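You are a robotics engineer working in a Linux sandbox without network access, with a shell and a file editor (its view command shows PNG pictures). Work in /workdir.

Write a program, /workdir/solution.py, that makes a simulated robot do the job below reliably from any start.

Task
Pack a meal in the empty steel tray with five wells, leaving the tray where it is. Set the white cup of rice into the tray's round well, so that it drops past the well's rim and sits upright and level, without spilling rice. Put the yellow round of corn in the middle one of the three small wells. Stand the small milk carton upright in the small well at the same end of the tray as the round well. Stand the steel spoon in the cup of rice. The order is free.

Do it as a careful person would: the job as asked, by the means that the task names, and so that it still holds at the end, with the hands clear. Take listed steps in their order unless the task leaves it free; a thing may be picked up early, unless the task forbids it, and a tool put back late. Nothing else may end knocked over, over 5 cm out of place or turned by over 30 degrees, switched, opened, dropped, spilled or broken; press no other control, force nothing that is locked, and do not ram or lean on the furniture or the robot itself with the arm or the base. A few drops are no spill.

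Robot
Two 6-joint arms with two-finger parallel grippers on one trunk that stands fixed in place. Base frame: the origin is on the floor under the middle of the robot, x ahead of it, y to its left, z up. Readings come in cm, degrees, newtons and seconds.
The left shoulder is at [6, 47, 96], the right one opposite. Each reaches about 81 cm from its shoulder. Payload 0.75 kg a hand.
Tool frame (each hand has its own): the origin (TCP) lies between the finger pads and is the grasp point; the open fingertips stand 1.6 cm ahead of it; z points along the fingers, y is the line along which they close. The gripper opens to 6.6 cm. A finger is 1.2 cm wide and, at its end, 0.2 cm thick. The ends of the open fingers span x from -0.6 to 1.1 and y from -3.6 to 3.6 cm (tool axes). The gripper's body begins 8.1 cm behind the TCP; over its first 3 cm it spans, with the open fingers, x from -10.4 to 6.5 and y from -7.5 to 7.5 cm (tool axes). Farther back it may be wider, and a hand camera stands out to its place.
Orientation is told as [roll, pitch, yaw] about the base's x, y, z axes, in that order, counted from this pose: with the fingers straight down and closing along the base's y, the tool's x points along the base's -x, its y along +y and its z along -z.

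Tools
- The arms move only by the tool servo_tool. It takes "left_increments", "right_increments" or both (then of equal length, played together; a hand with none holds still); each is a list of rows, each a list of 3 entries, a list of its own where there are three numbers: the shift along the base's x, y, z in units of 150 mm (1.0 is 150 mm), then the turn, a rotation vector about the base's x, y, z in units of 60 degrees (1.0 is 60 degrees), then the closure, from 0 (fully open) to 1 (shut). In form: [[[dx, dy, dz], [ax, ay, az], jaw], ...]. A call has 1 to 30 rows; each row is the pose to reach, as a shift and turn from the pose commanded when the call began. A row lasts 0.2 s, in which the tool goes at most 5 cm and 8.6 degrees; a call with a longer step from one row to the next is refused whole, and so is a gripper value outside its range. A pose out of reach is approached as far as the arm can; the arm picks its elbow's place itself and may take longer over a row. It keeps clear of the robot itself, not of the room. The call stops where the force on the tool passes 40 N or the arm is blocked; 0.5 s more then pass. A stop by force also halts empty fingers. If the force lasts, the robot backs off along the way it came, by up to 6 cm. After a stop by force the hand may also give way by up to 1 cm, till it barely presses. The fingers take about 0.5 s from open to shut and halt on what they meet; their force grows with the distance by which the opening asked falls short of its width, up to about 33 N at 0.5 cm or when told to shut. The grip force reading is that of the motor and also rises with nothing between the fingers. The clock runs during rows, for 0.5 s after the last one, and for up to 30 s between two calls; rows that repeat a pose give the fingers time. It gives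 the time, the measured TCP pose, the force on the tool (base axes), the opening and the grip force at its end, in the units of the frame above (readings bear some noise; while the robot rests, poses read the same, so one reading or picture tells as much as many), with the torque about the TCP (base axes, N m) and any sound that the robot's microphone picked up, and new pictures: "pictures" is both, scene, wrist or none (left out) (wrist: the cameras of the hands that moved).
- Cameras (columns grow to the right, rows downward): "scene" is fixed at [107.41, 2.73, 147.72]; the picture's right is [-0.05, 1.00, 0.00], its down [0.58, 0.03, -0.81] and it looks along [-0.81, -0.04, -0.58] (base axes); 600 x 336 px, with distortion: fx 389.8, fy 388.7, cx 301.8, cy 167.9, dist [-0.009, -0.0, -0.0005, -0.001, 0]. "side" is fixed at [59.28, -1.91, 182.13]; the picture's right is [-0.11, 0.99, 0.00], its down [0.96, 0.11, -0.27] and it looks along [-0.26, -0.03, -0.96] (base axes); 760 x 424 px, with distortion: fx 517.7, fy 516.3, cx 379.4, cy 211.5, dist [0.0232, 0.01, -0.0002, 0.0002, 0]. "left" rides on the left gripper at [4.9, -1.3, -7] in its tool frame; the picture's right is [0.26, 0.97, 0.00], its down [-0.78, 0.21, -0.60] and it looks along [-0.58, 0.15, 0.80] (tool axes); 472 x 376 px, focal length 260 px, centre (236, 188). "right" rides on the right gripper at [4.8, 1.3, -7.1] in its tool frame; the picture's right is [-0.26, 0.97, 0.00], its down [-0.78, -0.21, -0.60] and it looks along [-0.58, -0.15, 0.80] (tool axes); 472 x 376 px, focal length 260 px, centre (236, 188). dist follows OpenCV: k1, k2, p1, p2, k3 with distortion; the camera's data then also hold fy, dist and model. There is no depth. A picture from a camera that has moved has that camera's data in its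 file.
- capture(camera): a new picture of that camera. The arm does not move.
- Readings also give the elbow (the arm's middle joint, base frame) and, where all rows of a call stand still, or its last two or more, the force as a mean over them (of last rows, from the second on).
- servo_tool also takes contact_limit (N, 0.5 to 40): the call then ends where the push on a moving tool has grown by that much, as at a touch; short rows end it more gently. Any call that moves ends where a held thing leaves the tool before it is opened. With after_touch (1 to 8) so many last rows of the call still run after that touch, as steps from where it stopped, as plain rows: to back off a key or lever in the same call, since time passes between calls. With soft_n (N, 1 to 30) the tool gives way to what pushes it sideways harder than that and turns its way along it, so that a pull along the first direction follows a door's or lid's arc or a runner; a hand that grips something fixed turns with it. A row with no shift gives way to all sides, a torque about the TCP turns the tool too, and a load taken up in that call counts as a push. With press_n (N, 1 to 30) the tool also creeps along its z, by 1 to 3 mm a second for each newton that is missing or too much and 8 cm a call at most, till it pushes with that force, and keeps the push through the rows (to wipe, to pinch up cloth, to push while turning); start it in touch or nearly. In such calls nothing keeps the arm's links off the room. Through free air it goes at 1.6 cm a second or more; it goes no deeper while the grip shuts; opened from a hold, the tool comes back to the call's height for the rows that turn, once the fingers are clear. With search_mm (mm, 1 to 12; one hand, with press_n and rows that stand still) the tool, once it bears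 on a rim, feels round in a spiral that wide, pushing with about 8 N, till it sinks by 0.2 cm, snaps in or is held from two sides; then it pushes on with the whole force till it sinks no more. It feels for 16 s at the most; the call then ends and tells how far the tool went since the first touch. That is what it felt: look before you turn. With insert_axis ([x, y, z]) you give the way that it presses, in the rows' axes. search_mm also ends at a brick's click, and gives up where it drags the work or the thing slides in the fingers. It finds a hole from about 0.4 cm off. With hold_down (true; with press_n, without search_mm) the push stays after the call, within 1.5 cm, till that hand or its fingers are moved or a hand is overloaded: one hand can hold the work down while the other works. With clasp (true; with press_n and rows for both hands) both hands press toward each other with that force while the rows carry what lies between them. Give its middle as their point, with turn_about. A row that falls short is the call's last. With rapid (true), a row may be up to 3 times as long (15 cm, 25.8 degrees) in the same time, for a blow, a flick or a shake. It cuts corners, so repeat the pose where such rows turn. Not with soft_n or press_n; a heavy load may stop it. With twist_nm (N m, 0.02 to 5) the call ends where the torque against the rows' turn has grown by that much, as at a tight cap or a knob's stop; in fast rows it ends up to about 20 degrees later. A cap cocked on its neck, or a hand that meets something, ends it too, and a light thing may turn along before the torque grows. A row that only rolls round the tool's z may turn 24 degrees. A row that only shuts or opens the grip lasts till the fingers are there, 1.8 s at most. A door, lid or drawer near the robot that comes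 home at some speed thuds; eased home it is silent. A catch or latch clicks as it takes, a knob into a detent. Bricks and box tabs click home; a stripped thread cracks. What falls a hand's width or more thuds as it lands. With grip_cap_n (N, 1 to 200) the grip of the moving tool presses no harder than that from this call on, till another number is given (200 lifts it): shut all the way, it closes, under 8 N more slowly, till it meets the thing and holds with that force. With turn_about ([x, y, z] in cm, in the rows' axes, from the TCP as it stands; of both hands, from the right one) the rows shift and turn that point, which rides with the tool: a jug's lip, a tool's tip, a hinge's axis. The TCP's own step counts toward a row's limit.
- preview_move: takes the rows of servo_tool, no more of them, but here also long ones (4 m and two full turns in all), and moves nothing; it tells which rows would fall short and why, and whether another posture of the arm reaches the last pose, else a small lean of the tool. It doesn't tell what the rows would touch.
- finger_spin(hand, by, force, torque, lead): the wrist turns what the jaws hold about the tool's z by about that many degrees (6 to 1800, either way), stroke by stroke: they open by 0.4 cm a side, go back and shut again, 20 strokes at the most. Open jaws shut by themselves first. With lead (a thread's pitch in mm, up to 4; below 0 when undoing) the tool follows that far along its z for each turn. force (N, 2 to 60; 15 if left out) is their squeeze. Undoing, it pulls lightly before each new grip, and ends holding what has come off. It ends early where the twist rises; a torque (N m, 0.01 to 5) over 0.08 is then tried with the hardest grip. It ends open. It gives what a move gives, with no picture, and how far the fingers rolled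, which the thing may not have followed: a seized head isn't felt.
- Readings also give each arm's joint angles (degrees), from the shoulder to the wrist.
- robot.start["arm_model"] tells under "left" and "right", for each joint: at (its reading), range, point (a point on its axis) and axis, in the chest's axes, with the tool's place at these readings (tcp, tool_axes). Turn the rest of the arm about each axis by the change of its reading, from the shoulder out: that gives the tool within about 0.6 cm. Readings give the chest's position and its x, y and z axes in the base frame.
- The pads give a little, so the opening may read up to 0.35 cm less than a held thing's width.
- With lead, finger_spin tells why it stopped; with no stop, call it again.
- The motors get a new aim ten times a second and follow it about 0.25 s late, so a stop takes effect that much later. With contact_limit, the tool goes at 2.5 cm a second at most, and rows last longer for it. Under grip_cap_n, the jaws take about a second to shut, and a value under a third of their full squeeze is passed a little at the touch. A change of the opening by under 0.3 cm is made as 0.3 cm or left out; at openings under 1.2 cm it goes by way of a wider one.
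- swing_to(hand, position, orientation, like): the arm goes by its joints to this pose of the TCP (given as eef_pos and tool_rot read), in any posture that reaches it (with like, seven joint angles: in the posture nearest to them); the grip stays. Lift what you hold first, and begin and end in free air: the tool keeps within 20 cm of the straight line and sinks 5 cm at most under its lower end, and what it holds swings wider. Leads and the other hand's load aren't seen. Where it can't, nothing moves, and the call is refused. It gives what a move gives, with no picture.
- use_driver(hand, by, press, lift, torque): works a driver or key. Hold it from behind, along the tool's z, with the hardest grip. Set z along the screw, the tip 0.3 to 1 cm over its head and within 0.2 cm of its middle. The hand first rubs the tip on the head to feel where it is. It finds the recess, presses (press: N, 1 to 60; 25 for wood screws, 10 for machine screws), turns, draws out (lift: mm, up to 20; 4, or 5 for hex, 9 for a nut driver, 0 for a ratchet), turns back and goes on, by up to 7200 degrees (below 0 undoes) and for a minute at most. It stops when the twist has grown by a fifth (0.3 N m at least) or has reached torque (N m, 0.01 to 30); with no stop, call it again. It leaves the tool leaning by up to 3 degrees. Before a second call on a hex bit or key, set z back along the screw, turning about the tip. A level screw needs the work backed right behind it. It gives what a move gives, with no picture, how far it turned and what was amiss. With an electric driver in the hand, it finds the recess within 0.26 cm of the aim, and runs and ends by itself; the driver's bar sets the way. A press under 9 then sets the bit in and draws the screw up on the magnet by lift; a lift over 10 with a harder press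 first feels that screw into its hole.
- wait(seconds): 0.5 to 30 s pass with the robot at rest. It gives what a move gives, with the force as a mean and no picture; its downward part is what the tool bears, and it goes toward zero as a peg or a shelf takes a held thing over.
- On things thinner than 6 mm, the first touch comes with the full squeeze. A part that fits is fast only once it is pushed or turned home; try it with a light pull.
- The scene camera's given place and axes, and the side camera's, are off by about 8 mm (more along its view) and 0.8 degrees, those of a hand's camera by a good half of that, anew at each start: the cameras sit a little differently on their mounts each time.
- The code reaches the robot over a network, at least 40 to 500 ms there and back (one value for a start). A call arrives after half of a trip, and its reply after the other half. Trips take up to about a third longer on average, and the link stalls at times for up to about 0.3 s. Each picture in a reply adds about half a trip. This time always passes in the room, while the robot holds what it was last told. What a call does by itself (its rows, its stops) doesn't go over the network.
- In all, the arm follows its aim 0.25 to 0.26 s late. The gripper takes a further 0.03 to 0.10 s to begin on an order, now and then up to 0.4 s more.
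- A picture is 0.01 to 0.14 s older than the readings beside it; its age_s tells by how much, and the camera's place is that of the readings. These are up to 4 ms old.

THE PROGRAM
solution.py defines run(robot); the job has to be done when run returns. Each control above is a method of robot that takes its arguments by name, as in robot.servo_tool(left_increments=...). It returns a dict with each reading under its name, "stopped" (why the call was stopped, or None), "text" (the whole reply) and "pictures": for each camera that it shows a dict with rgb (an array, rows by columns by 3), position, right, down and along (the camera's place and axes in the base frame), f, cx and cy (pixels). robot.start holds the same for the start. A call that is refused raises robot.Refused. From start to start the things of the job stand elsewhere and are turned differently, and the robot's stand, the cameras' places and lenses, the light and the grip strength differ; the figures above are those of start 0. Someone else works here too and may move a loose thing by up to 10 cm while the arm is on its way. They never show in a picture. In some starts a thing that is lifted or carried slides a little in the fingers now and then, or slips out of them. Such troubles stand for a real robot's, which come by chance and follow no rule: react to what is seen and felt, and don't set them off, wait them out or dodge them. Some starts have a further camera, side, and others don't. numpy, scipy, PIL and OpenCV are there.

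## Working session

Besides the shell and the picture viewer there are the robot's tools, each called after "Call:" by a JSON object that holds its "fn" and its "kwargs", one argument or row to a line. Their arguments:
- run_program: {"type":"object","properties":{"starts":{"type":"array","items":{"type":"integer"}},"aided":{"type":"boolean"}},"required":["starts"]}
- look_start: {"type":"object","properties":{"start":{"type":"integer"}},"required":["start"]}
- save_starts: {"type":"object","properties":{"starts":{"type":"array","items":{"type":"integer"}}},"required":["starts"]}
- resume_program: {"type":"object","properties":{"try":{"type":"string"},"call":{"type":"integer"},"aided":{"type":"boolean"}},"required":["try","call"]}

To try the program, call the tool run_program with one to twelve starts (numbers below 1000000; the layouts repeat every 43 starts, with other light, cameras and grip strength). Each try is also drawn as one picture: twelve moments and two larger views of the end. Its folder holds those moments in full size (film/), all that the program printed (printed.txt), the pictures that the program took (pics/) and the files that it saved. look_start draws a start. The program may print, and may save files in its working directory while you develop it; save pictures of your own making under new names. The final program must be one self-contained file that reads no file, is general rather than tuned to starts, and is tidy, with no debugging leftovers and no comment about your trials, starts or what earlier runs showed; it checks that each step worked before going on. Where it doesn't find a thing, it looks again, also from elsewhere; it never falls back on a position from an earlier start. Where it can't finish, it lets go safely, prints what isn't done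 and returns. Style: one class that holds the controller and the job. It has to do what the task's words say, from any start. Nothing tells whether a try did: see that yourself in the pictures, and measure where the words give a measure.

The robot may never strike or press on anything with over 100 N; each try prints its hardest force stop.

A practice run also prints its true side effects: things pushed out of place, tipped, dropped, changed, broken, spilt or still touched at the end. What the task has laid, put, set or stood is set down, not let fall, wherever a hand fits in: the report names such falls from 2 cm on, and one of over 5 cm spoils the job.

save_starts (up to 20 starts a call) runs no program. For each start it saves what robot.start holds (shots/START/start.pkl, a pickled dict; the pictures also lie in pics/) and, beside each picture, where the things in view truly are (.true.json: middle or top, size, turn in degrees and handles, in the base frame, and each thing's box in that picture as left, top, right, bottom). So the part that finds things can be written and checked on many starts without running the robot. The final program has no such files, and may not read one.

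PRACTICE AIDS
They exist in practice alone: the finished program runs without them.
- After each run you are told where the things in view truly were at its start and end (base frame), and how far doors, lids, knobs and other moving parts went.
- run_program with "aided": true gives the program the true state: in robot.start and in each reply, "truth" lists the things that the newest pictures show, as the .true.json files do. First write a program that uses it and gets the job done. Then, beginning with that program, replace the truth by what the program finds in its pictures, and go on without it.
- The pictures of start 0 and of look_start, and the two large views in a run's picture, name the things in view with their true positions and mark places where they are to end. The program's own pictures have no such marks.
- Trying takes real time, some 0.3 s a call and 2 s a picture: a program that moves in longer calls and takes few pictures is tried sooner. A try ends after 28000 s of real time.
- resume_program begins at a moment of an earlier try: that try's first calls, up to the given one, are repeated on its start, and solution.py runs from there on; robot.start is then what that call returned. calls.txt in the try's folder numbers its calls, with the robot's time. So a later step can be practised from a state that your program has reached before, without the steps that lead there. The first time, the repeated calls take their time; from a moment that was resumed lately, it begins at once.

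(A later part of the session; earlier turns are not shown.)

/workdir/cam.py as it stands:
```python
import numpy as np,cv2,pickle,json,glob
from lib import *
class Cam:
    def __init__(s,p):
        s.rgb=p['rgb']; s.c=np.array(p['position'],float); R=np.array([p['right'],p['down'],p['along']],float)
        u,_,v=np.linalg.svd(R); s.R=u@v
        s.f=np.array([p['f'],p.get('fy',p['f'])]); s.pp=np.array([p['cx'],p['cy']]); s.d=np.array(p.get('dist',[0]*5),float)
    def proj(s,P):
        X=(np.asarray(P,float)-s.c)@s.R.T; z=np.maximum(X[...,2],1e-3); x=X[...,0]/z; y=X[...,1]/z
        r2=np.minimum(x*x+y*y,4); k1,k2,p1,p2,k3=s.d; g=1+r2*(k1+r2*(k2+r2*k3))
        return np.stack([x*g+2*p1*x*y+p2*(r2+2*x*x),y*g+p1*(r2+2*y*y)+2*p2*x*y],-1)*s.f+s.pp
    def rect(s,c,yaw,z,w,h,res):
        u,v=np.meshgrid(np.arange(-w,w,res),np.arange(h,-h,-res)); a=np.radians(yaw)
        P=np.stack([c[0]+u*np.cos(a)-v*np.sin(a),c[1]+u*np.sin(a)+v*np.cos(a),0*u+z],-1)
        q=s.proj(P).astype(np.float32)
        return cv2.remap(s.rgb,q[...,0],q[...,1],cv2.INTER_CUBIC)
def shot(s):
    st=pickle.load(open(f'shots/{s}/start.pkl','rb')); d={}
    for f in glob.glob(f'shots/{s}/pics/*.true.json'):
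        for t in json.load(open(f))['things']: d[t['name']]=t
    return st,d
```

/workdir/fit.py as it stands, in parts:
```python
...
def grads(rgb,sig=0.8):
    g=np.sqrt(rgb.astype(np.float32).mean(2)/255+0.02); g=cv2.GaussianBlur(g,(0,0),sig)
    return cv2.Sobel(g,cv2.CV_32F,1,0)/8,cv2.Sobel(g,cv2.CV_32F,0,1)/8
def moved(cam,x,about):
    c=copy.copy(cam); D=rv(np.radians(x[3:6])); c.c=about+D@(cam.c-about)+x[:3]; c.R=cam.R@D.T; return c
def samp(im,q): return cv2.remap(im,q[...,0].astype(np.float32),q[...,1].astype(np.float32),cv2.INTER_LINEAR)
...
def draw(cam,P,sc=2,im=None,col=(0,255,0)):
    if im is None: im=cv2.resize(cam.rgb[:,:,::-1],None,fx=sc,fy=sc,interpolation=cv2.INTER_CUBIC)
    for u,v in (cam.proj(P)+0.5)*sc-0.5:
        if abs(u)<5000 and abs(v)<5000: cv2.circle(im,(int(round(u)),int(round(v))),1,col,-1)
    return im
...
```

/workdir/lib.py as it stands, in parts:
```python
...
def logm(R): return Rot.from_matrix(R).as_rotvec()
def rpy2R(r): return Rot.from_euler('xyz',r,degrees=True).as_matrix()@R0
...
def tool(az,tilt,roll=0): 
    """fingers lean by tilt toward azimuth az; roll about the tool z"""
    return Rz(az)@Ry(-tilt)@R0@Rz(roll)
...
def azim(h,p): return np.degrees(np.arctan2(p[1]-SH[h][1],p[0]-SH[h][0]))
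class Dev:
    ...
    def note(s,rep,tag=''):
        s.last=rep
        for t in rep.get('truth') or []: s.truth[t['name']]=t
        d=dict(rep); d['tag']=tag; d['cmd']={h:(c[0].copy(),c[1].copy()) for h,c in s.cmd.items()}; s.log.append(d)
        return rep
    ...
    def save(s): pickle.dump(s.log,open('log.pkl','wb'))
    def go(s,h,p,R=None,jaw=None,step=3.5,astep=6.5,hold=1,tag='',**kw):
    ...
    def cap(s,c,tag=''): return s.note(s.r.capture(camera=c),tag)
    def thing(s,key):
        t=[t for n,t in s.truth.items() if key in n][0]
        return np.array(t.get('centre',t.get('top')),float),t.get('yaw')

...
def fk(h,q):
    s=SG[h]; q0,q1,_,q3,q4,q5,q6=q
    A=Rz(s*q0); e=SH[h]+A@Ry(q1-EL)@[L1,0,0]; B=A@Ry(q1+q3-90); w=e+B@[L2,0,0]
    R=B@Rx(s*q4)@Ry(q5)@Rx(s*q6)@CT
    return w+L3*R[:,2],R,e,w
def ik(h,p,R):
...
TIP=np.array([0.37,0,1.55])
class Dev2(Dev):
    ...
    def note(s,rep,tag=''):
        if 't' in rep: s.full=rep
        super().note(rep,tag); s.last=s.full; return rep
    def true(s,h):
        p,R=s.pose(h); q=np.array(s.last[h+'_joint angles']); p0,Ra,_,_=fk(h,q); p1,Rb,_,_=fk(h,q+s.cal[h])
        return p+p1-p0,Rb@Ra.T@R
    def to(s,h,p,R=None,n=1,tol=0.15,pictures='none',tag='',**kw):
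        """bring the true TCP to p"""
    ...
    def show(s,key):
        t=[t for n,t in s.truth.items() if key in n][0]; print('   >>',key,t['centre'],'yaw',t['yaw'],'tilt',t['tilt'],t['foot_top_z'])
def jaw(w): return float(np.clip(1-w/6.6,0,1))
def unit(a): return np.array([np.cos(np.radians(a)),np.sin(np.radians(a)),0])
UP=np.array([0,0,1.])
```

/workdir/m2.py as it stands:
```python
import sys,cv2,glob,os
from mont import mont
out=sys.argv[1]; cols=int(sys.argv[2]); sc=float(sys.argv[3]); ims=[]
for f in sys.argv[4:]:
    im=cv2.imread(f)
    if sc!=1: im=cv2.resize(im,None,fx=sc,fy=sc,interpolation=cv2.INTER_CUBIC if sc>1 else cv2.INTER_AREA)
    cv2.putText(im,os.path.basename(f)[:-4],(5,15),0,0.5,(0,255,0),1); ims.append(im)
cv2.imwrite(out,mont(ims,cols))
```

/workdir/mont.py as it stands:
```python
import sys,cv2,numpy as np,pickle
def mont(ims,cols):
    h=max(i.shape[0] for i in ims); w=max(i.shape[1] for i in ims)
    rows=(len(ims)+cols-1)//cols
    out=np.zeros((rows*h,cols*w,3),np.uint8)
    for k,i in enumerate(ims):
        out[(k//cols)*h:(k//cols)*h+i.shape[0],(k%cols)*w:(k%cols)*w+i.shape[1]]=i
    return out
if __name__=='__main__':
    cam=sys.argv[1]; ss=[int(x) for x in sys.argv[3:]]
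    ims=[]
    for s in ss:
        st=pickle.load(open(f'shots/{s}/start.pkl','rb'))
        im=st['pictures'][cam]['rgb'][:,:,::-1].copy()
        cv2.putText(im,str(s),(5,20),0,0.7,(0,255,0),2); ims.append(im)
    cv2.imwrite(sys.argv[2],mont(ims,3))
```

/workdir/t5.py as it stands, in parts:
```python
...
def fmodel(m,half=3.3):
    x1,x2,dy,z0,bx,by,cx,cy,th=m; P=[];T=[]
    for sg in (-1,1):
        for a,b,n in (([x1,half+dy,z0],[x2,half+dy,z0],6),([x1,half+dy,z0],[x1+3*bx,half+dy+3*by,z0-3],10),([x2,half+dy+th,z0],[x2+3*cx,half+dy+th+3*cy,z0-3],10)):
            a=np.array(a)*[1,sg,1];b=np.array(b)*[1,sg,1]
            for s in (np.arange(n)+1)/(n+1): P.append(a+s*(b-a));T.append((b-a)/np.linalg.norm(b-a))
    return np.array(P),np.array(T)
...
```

```bash
cd /workdir; R=$(ls -d runs/* | tail -1); sed -e 's/ q \[[^]]*\]//' -e 's/cmd \[[^]]*\] err \[[^]]*\] \[[^]]*\]//' -e 's/ right t / /' $R/out.txt | sed -z 's/ *\n      true err/ E/g' | cut -c1-130; python3 m2.py v/a.png 4 1 $(ls $R/pics/*right.png | sed -n '2p;3p;4p;5p;10p;13p;15p;20p')
```

```text
park left t 2.2  F [10.2, -7.4, 9.7] w 6.59 0.1 
 4.6  F [8.1, 8.8, 5.6] w 6.59 0.1 E [-0.02 -0.15  0.01] [-1.3  1.1  0.9]
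cuplook 6.0  F [-0.8, 0.8, 7.4] w 6.59 0.1 E [-0.24 -0.19  0.8 ] [ 1.2 -0.7  0.8]
==== tilt 0 1 0
 8.0  F [-10.4, -11.1, -4.5] w 3.8 0.1 E [-0.07 -0.15 -0.69] [-1.4 -0.6 -0.7]
 9.1  F [-10.1, -7.7, -6.6] w 3.8 0.1 E [-0.07  0.15 -0.18] [-0.1  0.4 -0.2]
at 10.7  F [1.9, 2.3, 6.8] w 3.8 0.0 E [0.15 0.19 0.76] [ 0.6 -0.5  0. ]
at 11.7  F [1.7, 2.7, 6.3] w 3.8 0.0 E [0.04 0.03 0.02] [0.1 0.2 0. ]
shut 13.5  F [1.7, 1.6, 6.5] w 1.62 18.4 E [ 0.03 -0.06 -0.18] [-0.1 -0.1  0.1]
   >> rice [36.9, -24.4, 88.5] yaw -101.0 tilt 0 [85.0, 92.0]
up 16.1  F [1.0, -0.7, -10.1] w 1.49 17.6 E [-0.06 -0.13 -1.79] [-1.8  1.9 -0.1]
up 17.3  F [1.5, 0.0, -11.5] w 1.49 17.5 E [ 0.03  0.04 -0.03] [-0.1  0.2 -0. ]
   >> rice [37.0, -24.0, 95.2] yaw -99.0 tilt 6 [91.0, 99.4]
cup in tool [ 0.11 -4.36  3.62] was [ 0.37 -3.75  3.35]
down 19.9  F [0.9, 2.1, 6.5] w 1.49 17.4 E [0.02 0.05 1.88] [ 1.7 -1.8  0. ]
down 21.1  F [-2.4, -2.9, 6.2] w 1.51 17.0 E [-0.04  0.07  0.2 ] [ 0.6 -0.6  0.2]
   >> rice [37.0, -23.9, 88.7] yaw -98.0 tilt 6 [84.6, 92.9]
 23.3  F [-0.3, -0.4, -0.6] w 3.19 0.0 
off 25.2  F [-0.1, -0.5, -9.4] w 3.19 0.1 E [-0.16 -0.12 -1.99] [-1.9  1.7 -0.1]
   >> rice [36.8, -23.6, 88.5] yaw -98.0 tilt 0 [85.0, 92.0]
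==== tilt 25 1 0
 27.2  F [12.7, 10.2, 3.0] w 3.8 0.1 E [0.25 0.15 0.72] [ 0.7 -0.   0.8]
 28.2  F [11.8, 9.1, 1.3] w 3.8 0.0 E [-0.08  0.01  0.15] [ 0.3 -0.1  0.2]
at 30.0  F [0.6, 2.0, 6.7] w 3.8 0.2 E [-0.2   0.03  1.14] [ 1.1 -1.1  0.6]
at 31.0  F [-1.8, -1.3, 5.7] w 3.8 0.1 E [-0.1  -0.07 -0.2 ] [-0.1  0.  -0.3]
at 32.0  F [-8.7, -8.1, -1.7] w 3.8 0.1 E [-0.08 -0.12 -0.29] [-0.1  0.1 -0.3]
shut 33.8  F [-7.8, -7.3, -0.8] w 1.55 19.9 E [-0.03 -0.09 -0.12] [-0.5  0.2  0.2]
   >> rice [37.5, -24.1, 88.6] yaw -95.0 tilt 1 [84.9, 92.2]
up 36.4  F [-0.4, 1.3, -11.6] w 1.51 18.1 E [ 0.17  0.13 -1.43] [-1.4  1.6 -0.5]
up 37.6  F [4.3, 4.5, -7.3] w 1.51 18.1 E [0.12 0.08 0.24] [ 0.1 -0.1 -0. ]
   >> rice [37.6, -23.8, 95.6] yaw -95.0 tilt 5 [91.6, 99.7]
cup in tool [ 1.4  -4.39  3.21] was [ 1.67 -3.75  2.93]
down 40.2  F [1.8, 0.3, 6.8] w 1.51 18.1 E [-0.07  0.02  1.64] [ 1.7 -1.7  0.5]
down 41.4  F [-3.9, -4.8, 6.7] w 1.51 18.8 E [-0.05 -0.06  0.07] [ 0.2 -0.3 -0. ]
   >> rice [37.4, -23.9, 88.7] yaw -95.0 tilt 5 [84.7, 92.8]
 44.1  F [-2.2, -1.7, -2.4] w 3.21 0.0 
off 45.9  F [-0.4, 1.1, -9.8] w 3.21 0.1 E [ 0.02 -0.13 -1.73] [-1.6  1.4 -0.6]
   >> rice [37.3, -23.7, 88.5] yaw -94.0 tilt 0 [85.0, 92.0]
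==== tilt 45 1 0
 47.7  F [9.1, 8.5, -1.2] w 3.8 0.0 E [0.04 0.28 0.53] [0.6 0.  0.8]
 48.8  F [10.2, 7.6, 2.0] w 3.8 0.1 E [0.04 0.05 0.34] [ 0.2 -0.3  0.5]
at 50.6  F [0.4, 3.2, 3.0] w 3.8 0.0 E [-0.24  0.13  0.92] [ 1.1 -0.7  0.1]
at 51.6  F [-4.6, -2.8, 0.3] w 3.8 0.0 E [-0.27  0.01 -0.18] [-0.1  0.4  0.6]
at 52.6  F [-4.6, -6.9, 2.9] w 3.8 0.0 E [-0.11 -0.07 -0.2 ] [-0.2  0.1  0.3]
shut 54.4  F [-8.3, -7.1, 1.7] w 1.78 18.9 E [-0.06 -0.04 -0.18] [-0.4  0.2  0.2]
   >> rice [37.9, -24.0, 88.5] yaw -91.0 tilt 1 [85.0, 92.1]
up 57.0  F [1.7, -0.1, -12.6] w 1.62 19.0 E [ 0.32 -0.21 -1.43] [-1.3  0.9 -1.4]
up 58.2  F [1.5, 3.9, -9.7] w 1.62 19.1 E [-0.03  0.04 -0.02] [0.1 0.1 0. ]
   >> rice [38.2, -23.3, 95.1] yaw -88.0 tilt 12 [90.6, 99.6]
cup in tool [ 2.12 -4.03  2.86] was [ 2.54 -3.75  1.92]
down 60.9  F [-2.4, -1.5, 0.7] w 1.62 19.0 E [0.12 0.18 1.81] [ 1.9 -1.5  0.3]
down 62.1  F [-3.1, 0.0, 6.3] w 1.6 18.9 E [0.02 0.24 0.54] [ 0.4 -0.5  0.8]
   >> rice [38.3, -23.0, 89.0] yaw -86.0 tilt 12 [84.4, 93.5]
 64.0  F [0.1, -0.2, 2.8] w 3.21 0.1 
off 65.8  F [-0.4, 1.2, -11.3] w 3.21 0.0 E [-0.1  -0.32 -1.72] [-1.8  0.9 -0.2]
   >> rice [38.6, -22.8, 88.5] yaw -77.0 tilt 0 [85.0, 92.0]
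==== tilt 45 -1 0
 67.3  F [-12.8, -2.9, -3.1] w 3.82 0.1 E [0.02 0.03 1.15] [ 0.7 -0.8 -0.3]
 68.4  F [-3.1, -1.7, 5.5] w 3.82 0.1 E [0.1  0.08 0.34] [ 0.2  0.1 -0.2]
at 70.3  F [0.3, -1.0, 1.0] w 3.82 0.1 E [0.12 0.03 0.12] [ 0.  -0.1  0.4]
at 71.3  F [3.5, 0.1, 0.6] w 3.82 0.1 E [ 0.13 -0.15 -0.05] [-0.1 -0.  -0.5]
at 72.3  F [1.3, -0.1, 0.8] w 3.82 0.1 E [ 0.06 -0.14 -0.1 ] [-0.3 -0.  -0.2]
shut 74.2  F [3.1, 1.4, -0.3] w 1.72 19.6 E [-0.05 -0.   -0.1 ] [-0.1 -0.   0.1]
   >> rice [38.5, -22.0, 88.6] yaw -83.0 tilt 1 [85.0, 92.1]
up 76.8  F [0.4, 0.3, -12.4] w 1.62 19.5 E [-0.25  0.02 -1.66] [-1.   1.9  0.5]
up 78.0  F [1.6, 0.9, -12.5] w 1.62 19.4 E [-0.    0.03 -0.1 ] [ 0.1  0.1 -0.1]
   >> rice [39.0, -21.7, 95.3] yaw -87.0 tilt 6 [91.3, 99.3]
cup in tool [1.95 4.36 2.67] was [2.54 3.75 1.92]
down 80.6  F [1.6, -0.6, 3.4] w 1.62 18.5 E [0.12 0.22 1.97] [ 1.3 -1.9  0.3]
down 81.8  F [2.1, -2.1, 4.3] w 1.6 19.0 E [ 0.06 -0.02  0.2 ] [ 0.2 -0.4 -0.4]
   >> rice [39.1, -21.8, 88.8] yaw -87.0 tilt 6 [84.8, 92.8]
 84.4  F [2.8, 0.2, 0.8] w 3.19 0.1 
off 86.3  F [0.1, 1.6, -11.0] w 3.19 0.0 E [-0.23 -0.22 -1.85] [-1.1  2.  -0.2]
   >> rice [39.5, -21.8, 88.5] yaw -86.0 tilt 0 [85.0, 92.0]
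==== tilt 25 1 7
 87.9  F [-9.1, -10.5, -5.1] w 3.8 0.1 E [ 0.21 -0.15  1.31] [ 0.9 -2.1 -0.1]
 88.9  F [-5.7, -5.4, -0.1] w 3.8 0.0 E [0.07 0.03 0.23] [-0.2 -0.3  0. ]
at 90.7  F [3.0, 1.8, 7.8] w 3.8 0.0 E [0.11 0.28 0.3 ] [ 0.2 -0.2  0.2]
at 91.8  F [0.7, 2.6, 6.0] w 3.8 0.0 E [-0.09  0.17 -0.04] [0.3 0.2 0.1]
at 92.8  F [1.4, 1.8, 3.8] w 3.8 0.0 E [-0.04  0.04 -0.12] [-0.   0.1  0.2]
shut 94.5  F [0.9, -0.5, 1.9] w 1.53 20.7 E [-0.02 -0.09 -0.23] [-0.   0.2  0. ]
   >> rice [40.2, -22.3, 88.6] yaw -81.0 tilt 2 [84.9, 92.4]
up 97.1  F [0.7, 0.8, -11.5] w 1.53 19.8 E [-0.04 -0.41 -1.87] [-1.7  1.4 -0.6]
up 98.4  F [2.2, 2.0, -7.9] w 1.53 19.6 E [ 0.1  -0.07  0.06] [-0.5  0.  -0.1]
   >> rice [40.5, -21.9, 94.8] yaw -80.0 tilt 5 [90.9, 98.7]
cup in tool [ 1.55 -3.94  4.4 ] was [ 1.86 -3.5   3.33]
down 101.0  F [0.8, 3.0, 5.0] w 1.53 20.0 E [0.03 0.37 2.02] [ 2.1 -1.5  0.2]
down 102.4  F [-0.1, 3.0, 7.7] w 1.49 18.5 E [-0.03  0.18  0.41] [ 0.5 -0.5  0.7]
   >> rice [40.5, -21.7, 88.6] yaw -79.0 tilt 3 [84.8, 92.5]
 105.0  F [-2.5, -3.2, -3.9] w 3.19 0.0 
off 106.8  F [0.8, -0.1, -10.0] w 3.19 0.0 E [-0.01 -0.39 -2.23] [-1.9  1.6 -1. ]
   >> rice [40.5, -21.5, 88.5] yaw -79.0 tilt 0 [85.0, 92.0]
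```

View /workdir/v/a.png

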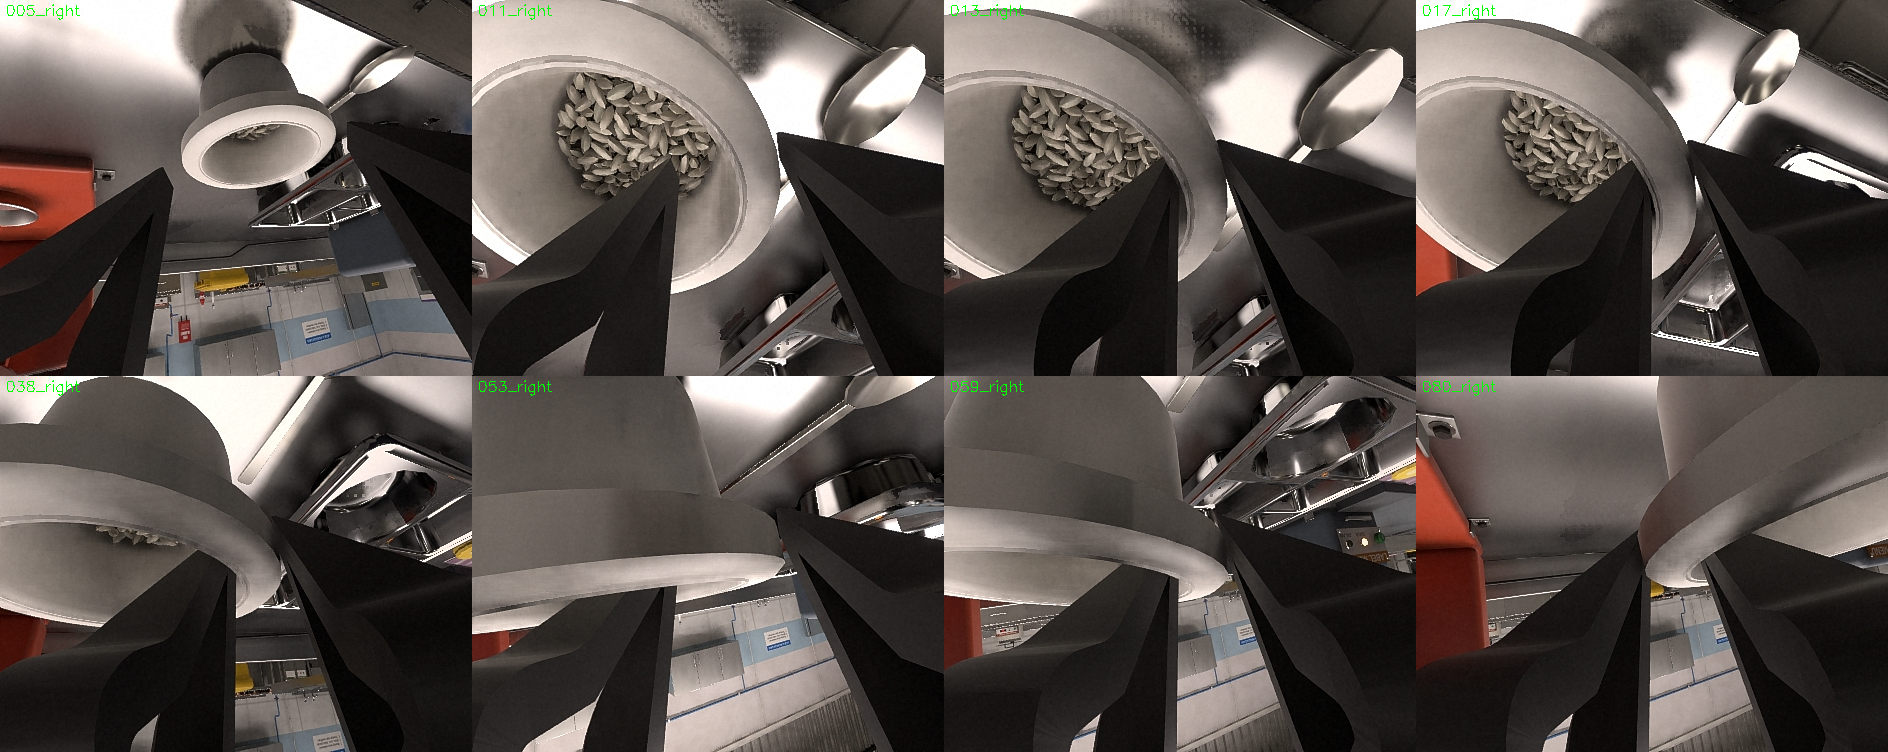

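```bash
cd /workdir; cat >> fit.py <<'E'
def circle(r,z,n=48):
    a=np.arange(n)*2*np.pi/n; return np.c_[r*np.cos(a),r*np.sin(a),z+0*a],np.c_[-np.sin(a),np.cos(a),0*a]
def calcams(run,s,h):
    """calibrated wrist cameras of a run"""
    log=pickle.load(open(f'runs/{run}/log.pkl','rb')); _,MX=pickle.load(open('mount.pkl','rb')); out=[]; truth={}
    for r in log:
        if 't' in r: last=r
        for t in r['truth']: truth[t['name']]=t
        if h in r['pictures']:
            cam=Cam(r['pictures'][h]); p=np.array(last[h+'_eef_pos']); R=rpy2R(last[h+'_tool_rot']); q=np.array(last[h+'_joint angles'])
            cam.c=R.T@(cam.c-p); cam.R=cam.R@R; cam=moved(cam,MX[2*s+(h=='right')],cam.c)
            p0,Ra,_,_=fk(h,q); p1,Rb,_,_=fk(h,q+CAL[s][h]); p=p+p1-p0; R=Rb@Ra.T@R
            cam.c=p+R@cam.c; cam.R=cam.R@R.T; out.append((r['tag'],cam,dict(truth),p,R,last[h+'_grip_width']))
    return out
E
cat > t8.py <<'E'
from t5 import *
cs=calcams('006_start11',11,'right'); ims=[]; m,_=pickle.load(open('mount.pkl','rb'))
for k in (0,1,2,6):
    tag,cam,tr,p,R,w=cs[k]; c=tr['rice measuring cup']['centre']
    P=np.vstack([circle(4.5,7)[0],circle(3.6,7)[0],circle(3,0)[0]])+[c[0],c[1],85]
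    im=draw(cam,P,2); draw(cam,fmodel(m,w/2)[0]@R.T+p,2,im,(0,0,255)); ims.append(im)
cv2.imwrite('v/a.png',mont(ims,2))
E
python3 t8.py
```

```text
(no output)
```

View /workdir/v/a.png

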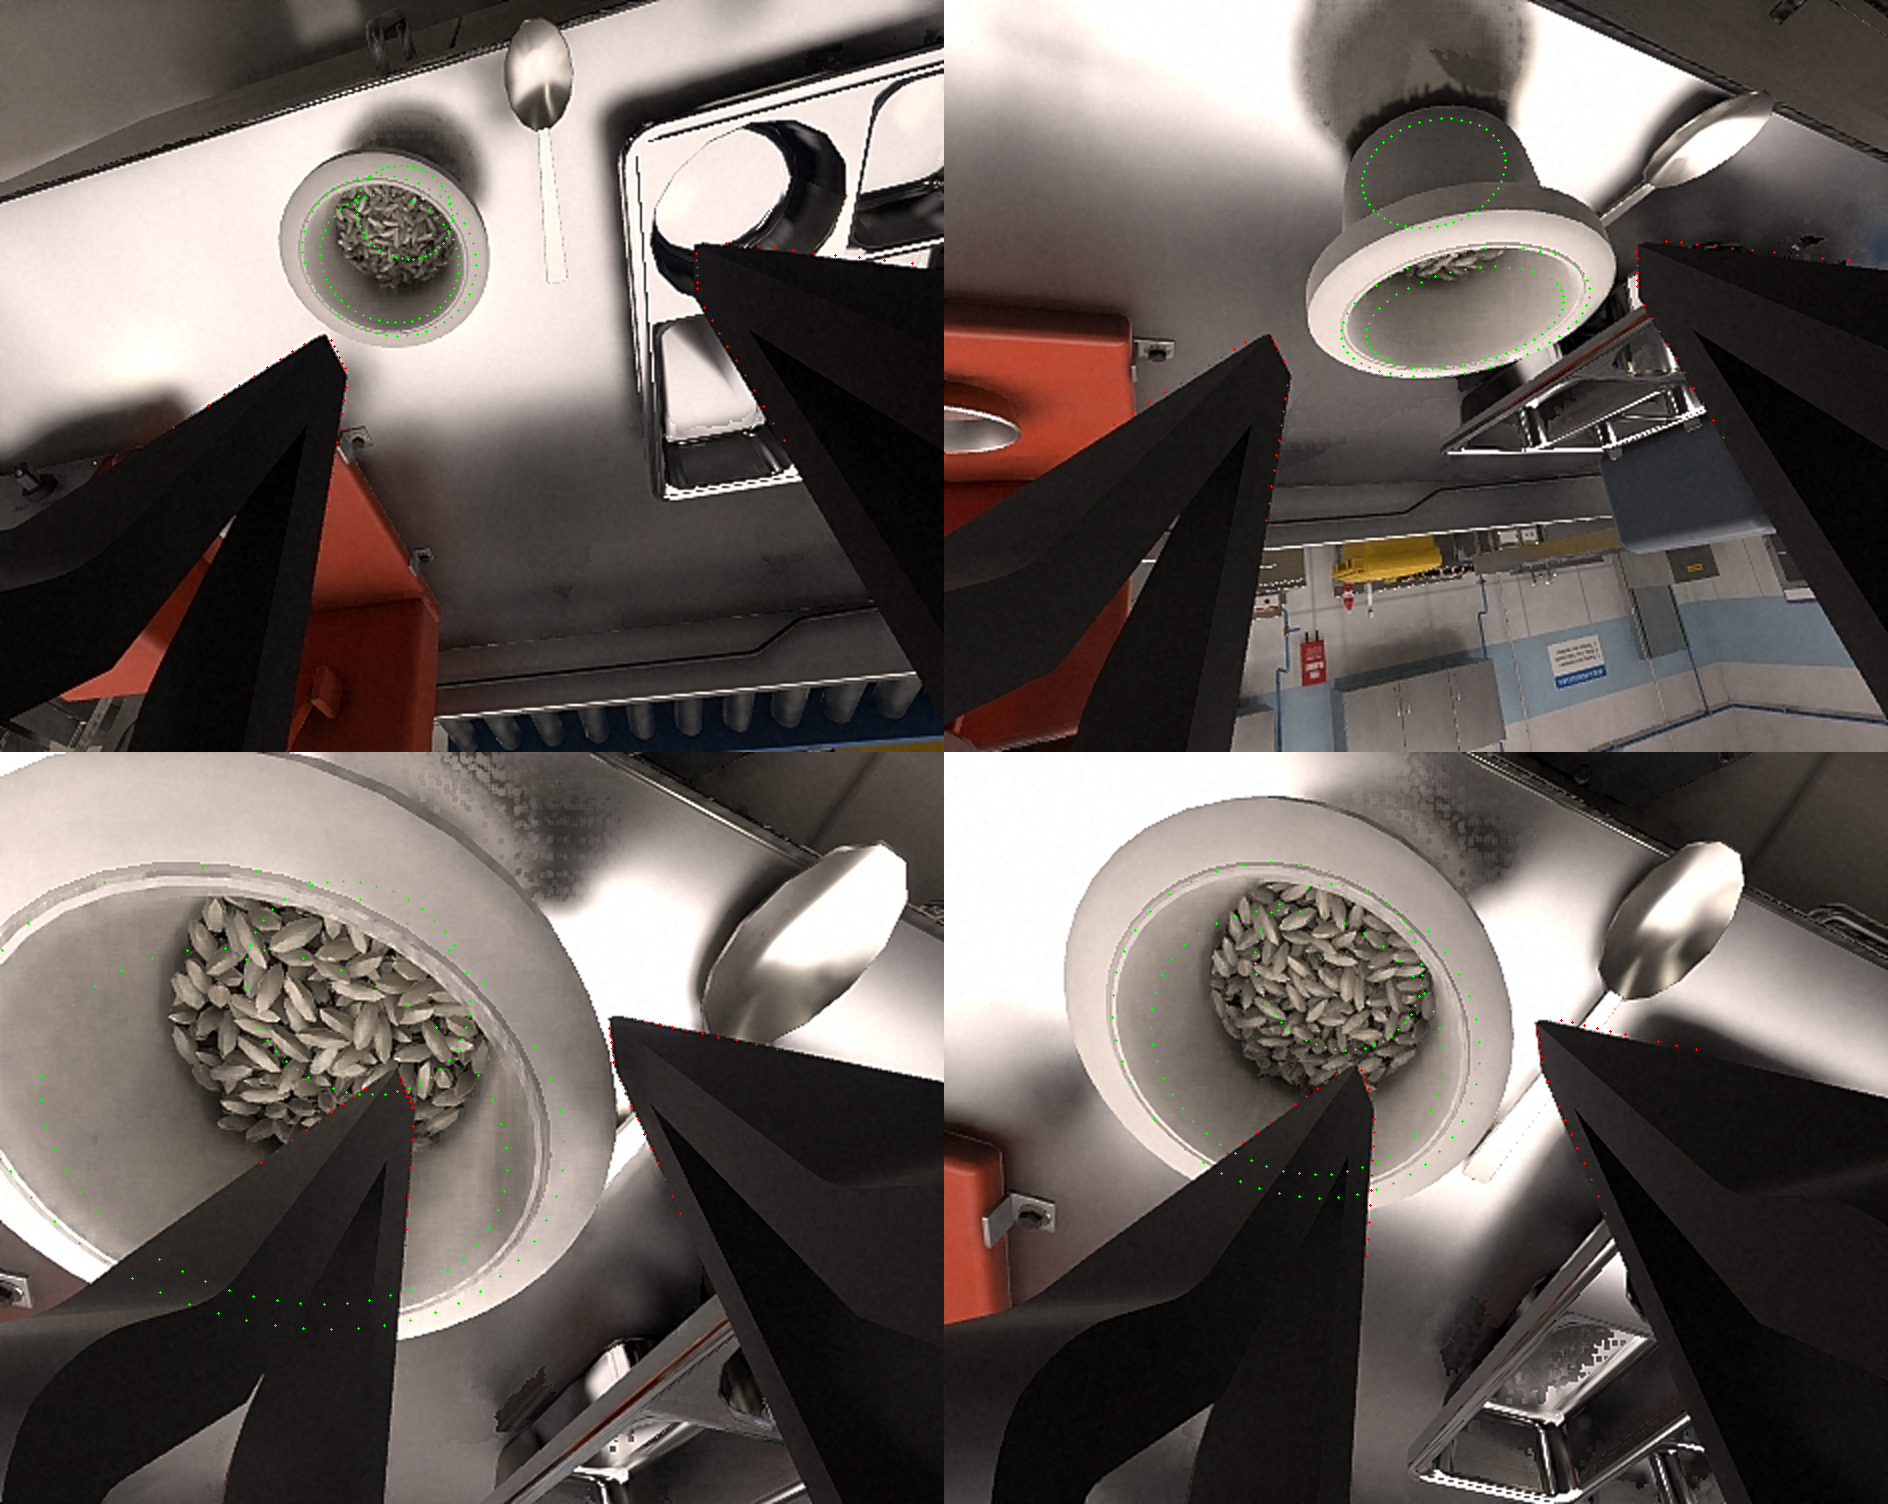

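```bash
cd /workdir; cat > t9.py <<'E'
from t5 import *
def resp(cam,P,T,G):
    q=cam.proj(P); t=cam.proj(P+.01*T)-q; t/=np.linalg.norm(t,axis=-1,keepdims=True)+1e-9
    a,b=samp(G[0],q),samp(G[1],q); r=np.maximum(np.abs(a*t[...,1]-b*t[...,0])-2*np.abs(a*t[...,0]+b*t[...,1]),0)
    return r/(r+0.01)
views=[(c,tr) for tag,c,tr,p,R,w in calcams('006_start11',11,'right') if tag in('start','cuplook','off','at')]
for run,s in (('004_start1',1),('004_start9',9),('004_start11',11),('005_start11',11)):
    views+=[(c,tr) for tag,c,tr,p,R,w in calcams(run,s,'right')]
rs=np.arange(2.4,6,.02); zs=np.arange(8,-.5,-.04); acc=0; P1,T1=circle(1,0,72)
for cam,tr in views:
    c=tr['rice measuring cup']['centre']; G=grads(cam.rgb)
    P=(rs[None,:,None,None]*P1+zs[:,None,None,None]*UP+[c[0],c[1],85]).reshape(len(zs),-1,3); T=np.tile(T1,(len(rs),1))
    acc=acc+resp(cam,P,T,G).reshape(len(zs),len(rs),-1).mean(2)
from scipy.ndimage import maximum_filter
pk=np.argwhere((acc==maximum_filter(acc,13))&(acc>np.percentile(acc,80)))
for i,j in sorted(pk,key=lambda k:-acc[k[0],k[1]])[:8]: print('r',round(rs[j],2),'z',round(zs[i],2),round(acc[i,j],2))
a=cv2.resize(((acc-acc.min())/np.ptp(acc)*255).astype(np.uint8),(360,850))
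# side elevation of the cup from a low view, and plan views of spoon, corn, carton
cs=calcams('006_start11',11,'right'); cam=cs[1][1]; tr=cs[1][2]
def grid(im,w,h,res):
    im=(255*(im[:,:,::-1]/255.)**0.8).astype(np.uint8).copy()
    for a in range(-int(w),int(w)+1): x=int((a+w)/res); im[:,x:x+1]=im[:,x:x+1]//2+np.array([0,90,0],np.uint8)
    for a in range(-int(h),int(h)+1): x=int((a+h)/res); im[x:x+1]=im[x:x+1]//2+np.array([0,90,0],np.uint8)
    return im
ims=[]
for tag,cam,tr,p,R,w in (cs[0],cs[6],calcams('005_start11',11,'right')[1]):
    t=tr['tasting spoon']; ims.append(grid(cam.rect(t['centre'],t['yaw'],85.4,9,2.5,.018),9,2.5,.018))
b=np.vstack(ims); a=cv2.cvtColor(a,cv2.COLOR_GRAY2BGR)
cv2.imwrite('v/a.png',np.hstack([a[:len(b)],b]))
E
python3 t9.py
```

```text
r 4.02 z 7.0 12.73
r 5.36 z 6.8 12.22
r 3.76 z 3.04 8.24
r 3.5 z 4.72 8.16
r 3.62 z 4.04 8.15
r 5.1 z 6.08 7.38
```

View /workdir/v/a.png

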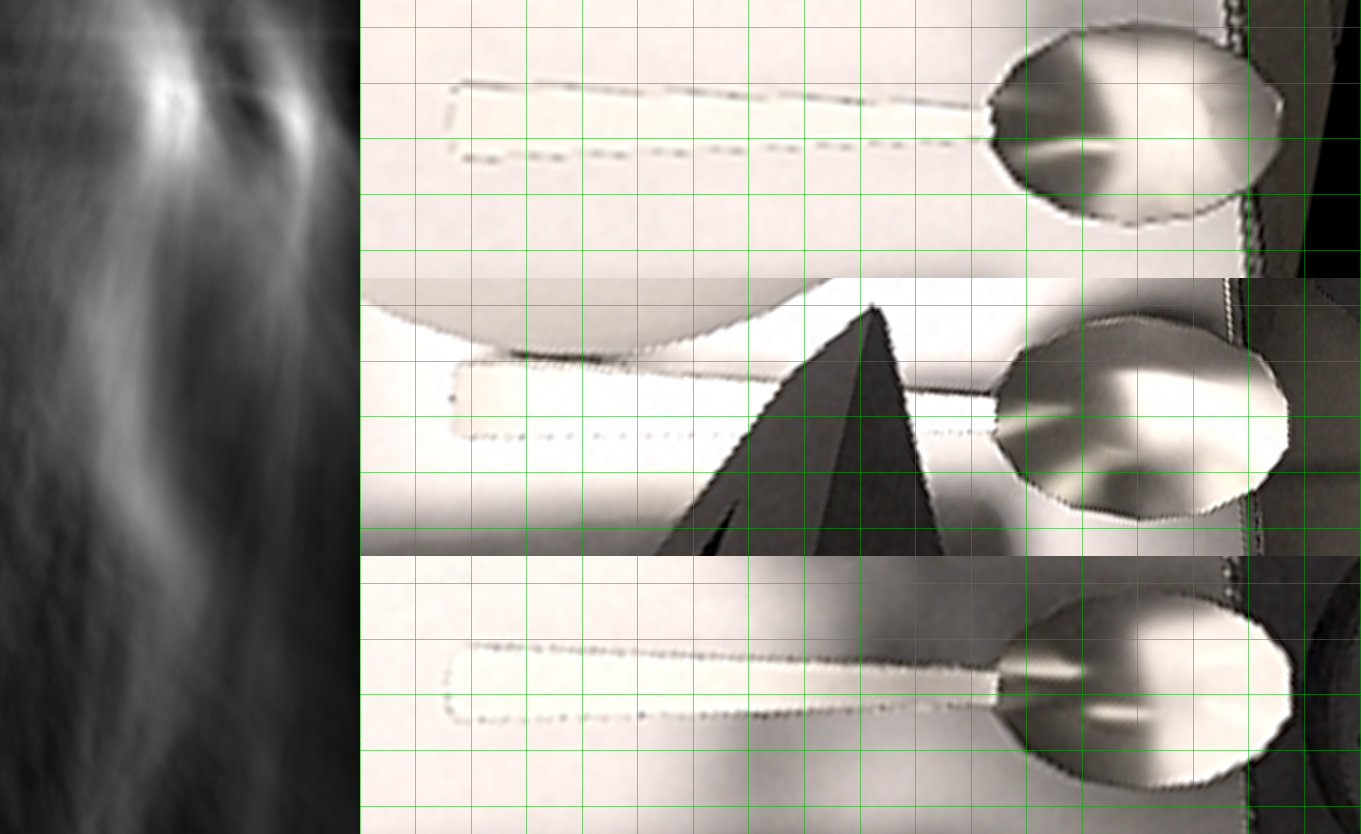

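```bash
cd /workdir; cat >> lib.py <<'E'
def joint_to(d,h,p,R,tag='j'):
    pc,Rc=d.cmd[h]; qa=ik(h,pc,Rc); qb=ik(h,p,R); print('joint',np.round(qa),np.round(qb))
    n=int(np.abs(qb-qa).max()/4)+2; path=[fk(h,qa+(qb-qa)*s)[:2] for s in np.linspace(0,1,n+1)[1:]]
    for i in range(0,n,28):
        pc,Rc=d.cmd[h]
        rows=[[list((a-pc)/15),list(np.degrees(logm(B@Rc.T))/60),d.jaw[h]] for a,B in path[i:i+28]]
        rep=d.r.servo_tool(**{h+'_increments':rows}); d.cmd[h]=path[i:i+28][-1]; d.note(rep,tag)
        if rep['stopped']: print(rep['text'])
    d.aim=R; print('   at',rep[h+'_joint angles'],np.round(d.true(h)[0]-p,2))
E
cat > show.sh <<'E'
R=$(ls -d runs/* | tail -1); [ -n "$1" ] && R=$1; sed -e 's/ q \[[^]]*\]//' -e 's/cmd \[[^]]*\] err \[[^]]*\] \[[^]]*\]//' -e 's/ \(right\|left\) t / /' $R/out.txt | sed -z 's/ *\n      true err/ E/g' | cut -c1-130
E
cat > solution.py <<'E'
import sys; sys.path.insert(0,'/workdir')
from lib import *
def run(robot):
    sys.stdout=open('out.txt','w',buffering=1)
    d=Dev2(robot); h='left'
    d.go('right',[22,-40,116],tool(20,0),tag='park')
    c,yaw=d.thing('spoon'); a=30
    R=tool(yaw,a,180); tip=c-unit(yaw)*3; tip[2]=85+0.5*np.sin(np.radians(a)); p=tip-R@TIP
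    joint_to(d,h,p+UP*16,R)
    d.to(h,p+UP*5,R,jaw=jaw(2.6),n=2,pictures='wrist',tag='pre')
    d.to(h,p+UP*1,n=2,step=1.5,tag='near')
    for k in range(4): d.go(h,d.cmd[h][0]-UP*0.5,hold=2,tag='press'); print('      true err',np.round(d.true(h)[0]-p,2))
    d.cap(h,'at')
    d.go(h,d.cmd[h][0],jaw=1,hold=5,tag='shut',grip_cap_n=25); d.cap(h); d.show('spoon')
    d.to(h,p+UP*16,step=1.5,n=2,pictures='wrist',tag='up'); d.show('spoon'); d.cap('scene')
    pt,Rt=d.true(h); print('spoon in tool',np.round(Rt.T@(d.thing('spoon')[0]-pt),2),'was',np.round(R.T@(c-p),2))
    end=R.T@(c+unit(yaw)*7.6+UP*0.3-p)
    cup,_=d.thing('rice'); az=azim(h,cup); R2=tool(az,90-a)
    e=cup.copy(); e[2]=96; p2=e-R2@end
    joint_to(d,h,p2,R2); d.to(h,p2,R2,n=2,pictures='wrist',tag='over'); d.show('spoon'); d.cap('scene')
    d.to(h,p2-UP*5,n=2,step=1,pictures='wrist',tag='in'); d.show('spoon')
    for k in range(12):
        d.go(h,d.cmd[h][0]-UP*0.6,hold=2,tag='sink'); pt,Rt=d.true(h); print('      true err',np.round(pt+Rt@end,2),np.round(np.degrees(logm(Rt@R2.T)),1))
        if k%3==2: d.cap('scene'); d.show('spoon'); d.show('rice')
    d.go(h,d.cmd[h][0]+UP*1,hold=2,tag='ease')
    d.go(h,d.cmd[h][0],jaw=jaw(3),hold=5,tag='open',pictures='both'); d.show('spoon')
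    d.go(h,d.cmd[h][0]-R2[:,2]*7+UP*2,step=1,hold=5,tag='away',pictures='both'); d.show('spoon'); d.show('rice')
    d.note(robot.wait(seconds=5)); d.cap('side'); d.show('spoon')
    d.save()
E
```

```text
(no output)
```

Call:
{"fn": "run_program", "kwargs": {
  "starts": [9],
  "aided": true
}}

```text
start 9: the program ran to its end; ended at 76 s after 47 calls; force stops 0; side effects: none; picture: runs/007_start9/film.png
truly, at the start (base frame, cm): rice measuring cup middle [40.2, -17.1, 88.5], turned -172.0 degrees; left meal tray round well top [49.8, 0.4, 85.3], turned -90.0 degrees; corn round middle [48.2, 21.8, 86.8], turned 179.0 degrees; left meal tray middle small well top [58.4, 10.4, 85.3], turned -90.0 degrees; small plain milk carton middle [34.9, 18.3, 89.7], turned -156.0 degrees; left meal tray corner well top [49.1, 10.4, 85.3], turned -90.0 degrees; tasting spoon middle [35.0, -1.8, 85.2], turned -119.0 degrees; counter cloth middle [39.4, 36.9, 85.1], its own corners [[49.5, 30.9, 85.1], [49.4, 31.1, 85.3], [29.4, 31.4, 85.2], [29.4, 31.1, 85.1]], 52% lying open; steel meal tray middle [58.4, 5.0, 87.3], turned -90.0 degrees; label printer start button middle [58.3, 45.0, 93.2], slid to -0.0 (shut 0.0, open 0.5)
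truly, at the end (base frame, cm): rice measuring cup middle [40.2, -17.1, 88.5], turned -172.0 degrees; left meal tray round well top [49.8, 0.4, 85.3], turned -90.0 degrees; corn round middle [48.2, 21.8, 86.8], turned 179.0 degrees; left meal tray middle small well top [58.4, 10.4, 85.3], turned -90.0 degrees; small plain milk carton middle [34.9, 18.3, 89.7], turned -156.0 degrees; left meal tray corner well top [49.1, 10.4, 85.3], turned -90.0 degrees; tasting spoon middle [41.4, -20.6, 91.6], turned 115.0 degrees; steel meal tray middle [58.4, 5.0, 87.3], turned -90.0 degrees; cup sealer switch middle [48.7, -54.5, 89.0], turned to 0.0 degrees (shut 0.0, open 90.0); cup sealer lever middle [65.2, -40.0, 110.3], turned to -0.0 degrees (shut 0.0, open 63.0)
truly, parts that move: label printer start button slides from 0 (shut) to 5 (open) mm: -0 at the start, -0 to -0 on the way, -0 at the end; cup sealer switch turns from 0 (shut) to 90 (open) degrees: 0 at the start, 0 to 0 on the way, 0 at the end; cup sealer lever turns from 0 (shut) to 63 (open) degrees: -0 at the start, -0 to -0 on the way, -0 at the end; packing counter third column first drawer slides from 0 (shut) to 432 (open) mm: 0 at the start, 0 to 0 on the way, 0 at the end
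```

```bash
cd /workdir; R=$(ls -d runs/* | tail -1); bash show.sh; python3 m2.py v/a.png 4 1 $(ls $R/pics/*left.png | tail -n +2)
```

```text
park 2.8  F [6.9, 5.3, 8.4] w 6.61 0.0 
joint [ 50.   5.   0.  70.   0. 106.  50.] [ 46.  32.   0.  54.  29.  85. 106.]
   at [45.9, 31.9, 0.0, 55.3, 27.5, 84.5, 106.3] [ 0.02  1.13 -0.37]
pre 8.7  F [4.4, -3.4, 5.6] w 2.59 0.2 E [ 0.28 -0.19  0.5 ] [-0.8 -0.1  0.6]
pre 9.9  F [4.8, -4.0, 4.9] w 2.59 0.1 E [-0.08 -0.05 -0.12] [-0.3  0.3  0.3]
near 12.1  F [3.5, -3.3, 5.7] w 2.59 0.1 E [-0.03 -0.07  0.12] [ 0.  -0.3 -0.1]
press 13.5  F [4.4, -4.5, 6.0] w 2.59 0.1 E [-0.1   0.01  0.64]
press 14.9  F [3.9, -3.0, 5.6] w 2.59 0.2 E [-0.05 -0.08  0.1 ]
press 16.3  F [6.3, -3.2, 9.9] w 2.56 0.1 E [-0.07 -0.08 -0.11]
press 17.8  F [-1.9, 5.2, 12.6] w 2.5 0.1 E [-0.04 -0.1  -0.11]
shut 20.9  F [-0.1, 2.8, 11.1] w 0.97 24.5 
   >> spoon [35.1, -1.9, 85.2] yaw -120.0 tilt 3 [84.5, 86.0]
up 24.6  F [-3.0, 3.9, -9.5] w 0.97 24.2 E [-0.06  0.2  -3.48] [ 3.1  2.  -0.9]
up 26.2  F [-2.3, 2.3, -8.1] w 0.97 24.6 E [ 0.04 -0.1  -0.13] [ 0.4 -0.3 -0.2]
   >> spoon [34.9, -1.8, 101.1] yaw -120.0 tilt 2 [100.4, 101.8]
spoon in tool [3.01 0.16 2.94] was [2.94 0.   3.09]
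joint [ 47.  30.   0.  54.  28.  82. 108.] [62. 42.  0. 41. -0. 37.  0.]
   at [61.6, 42.2, 0.0, 42.1, 1.7, 36.6, -1.5] [ 1.02  0.98 -2.01]
over 36.1  F [-10.1, 21.2, -6.4] w 0.97 23.9 E [ 0.15 -0.13 -0.88] [ 1.   0.1 -0.2]
over 37.3  F [-5.0, 12.1, -5.6] w 0.97 24.7 E [ 0.16 -0.16 -0.74] [0.6 0.2 0.4]
   >> spoon [40.4, -17.6, 102.8] yaw 115.0 tilt 86 [95.2, 110.4]
in 40.3  F [14.0, -29.8, 2.2] w 0.94 22.9 E [ 0.02 -0.17 -1.09] [0.6 0.4 0.4]
in 41.7  F [11.8, -27.1, 0.7] w 0.94 22.8 E [-0.14 -0.16 -0.03] [-0.3  0.1 -0.3]
   >> spoon [40.1, -17.6, 99.0] yaw 131.0 tilt 87 [91.4, 106.7]
sink 43.6  F [13.7, -28.7, 2.6] w 0.94 23.4 E [ 40.03 -17.3   90.5 ] [-0.5  0.1 -0.3]
sink 45.0  F [12.9, -27.3, 2.9] w 0.94 22.9 E [ 40.06 -17.3   90.12] [-0.6 -0.  -0.2]
sink 46.5  F [10.5, -23.1, 2.3] w 0.94 22.8 E [ 40.08 -17.3   89.82] [-0.8 -0.1 -0.2]
   >> spoon [40.1, -17.5, 97.9] yaw 133.0 tilt 88 [90.3, 105.5]
   >> rice [40.2, -17.1, 88.5] yaw -172.0 tilt 0 [85.0, 92.0]
sink 48.4  F [10.8, -22.8, 2.5] w 0.94 23.0 E [ 40.11 -17.33  89.49] [-1.  -0.2 -0.2]
sink 49.9  F [9.7, -22.3, 2.6] w 0.94 23.0 E [ 40.09 -17.26  88.97] [-1.  -0.2 -0.1]
sink 51.3  F [8.9, -20.0, 3.0] w 0.94 22.8 E [ 40.14 -17.3   88.77] [-1.2 -0.4 -0.1]
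   >> spoon [40.1, -17.5, 96.8] yaw 138.0 tilt 88 [89.2, 104.5]
   >> rice [40.2, -17.1, 88.5] yaw -172.0 tilt 0 [85.0, 92.0]
sink 53.3  F [9.3, -19.1, 2.6] w 0.94 22.3 E [ 40.15 -17.25  88.23] [-1.3 -0.5 -0.1]
sink 54.7  F [3.7, -8.1, 0.2] w 0.94 23.3 E [ 40.1  -17.23  87.82] [-1.4 -0.5 -0.2]
sink 56.1  F [5.6, -15.4, 3.3] w 0.94 23.7 E [ 40.19 -17.28  87.68] [-1.8 -0.7 -0.1]
   >> spoon [40.0, -17.4, 95.8] yaw 147.0 tilt 89 [88.1, 103.4]
   >> rice [40.2, -17.1, 88.5] yaw -172.0 tilt 0 [85.0, 92.0]
sink 58.1  F [5.0, -11.5, 4.6] w 0.94 22.9 E [ 40.18 -17.3   87.4 ] [-1.9 -0.8 -0.1]
sink 59.5  F [5.8, -11.1, 3.8] w 0.94 23.3 E [ 40.22 -17.3   87.06] [-2.2 -0.9  0. ]
sink 61.0  F [1.9, -7.0, 5.5] w 0.94 23.4 E [ 40.26 -17.39  87.01] [-2.5 -1.  -0. ]
   >> spoon [40.1, -17.4, 95.1] yaw -180.0 tilt 90 [87.5, 102.7]
   >> rice [40.2, -17.1, 88.5] yaw -172.0 tilt 0 [85.0, 92.0]
ease 62.9  F [-7.8, 16.6, -4.2] w 0.94 23.1 
open 65.5  F [-5.5, 7.5, -2.3] w 3.02 0.0 
   >> spoon [41.4, -20.6, 91.6] yaw 115.0 tilt 42 [86.1, 97.1]
away 69.5  F [9.7, -19.5, -0.9] w 3.02 0.1 
   >> spoon [41.4, -20.6, 91.6] yaw 115.0 tilt 42 [86.1, 97.0]
   >> rice [40.2, -17.1, 88.5] yaw -172.0 tilt 0 [85.0, 92.0]
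   >> spoon [41.4, -20.6, 91.6] yaw 115.0 tilt 42 [86.1, 97.0]
```

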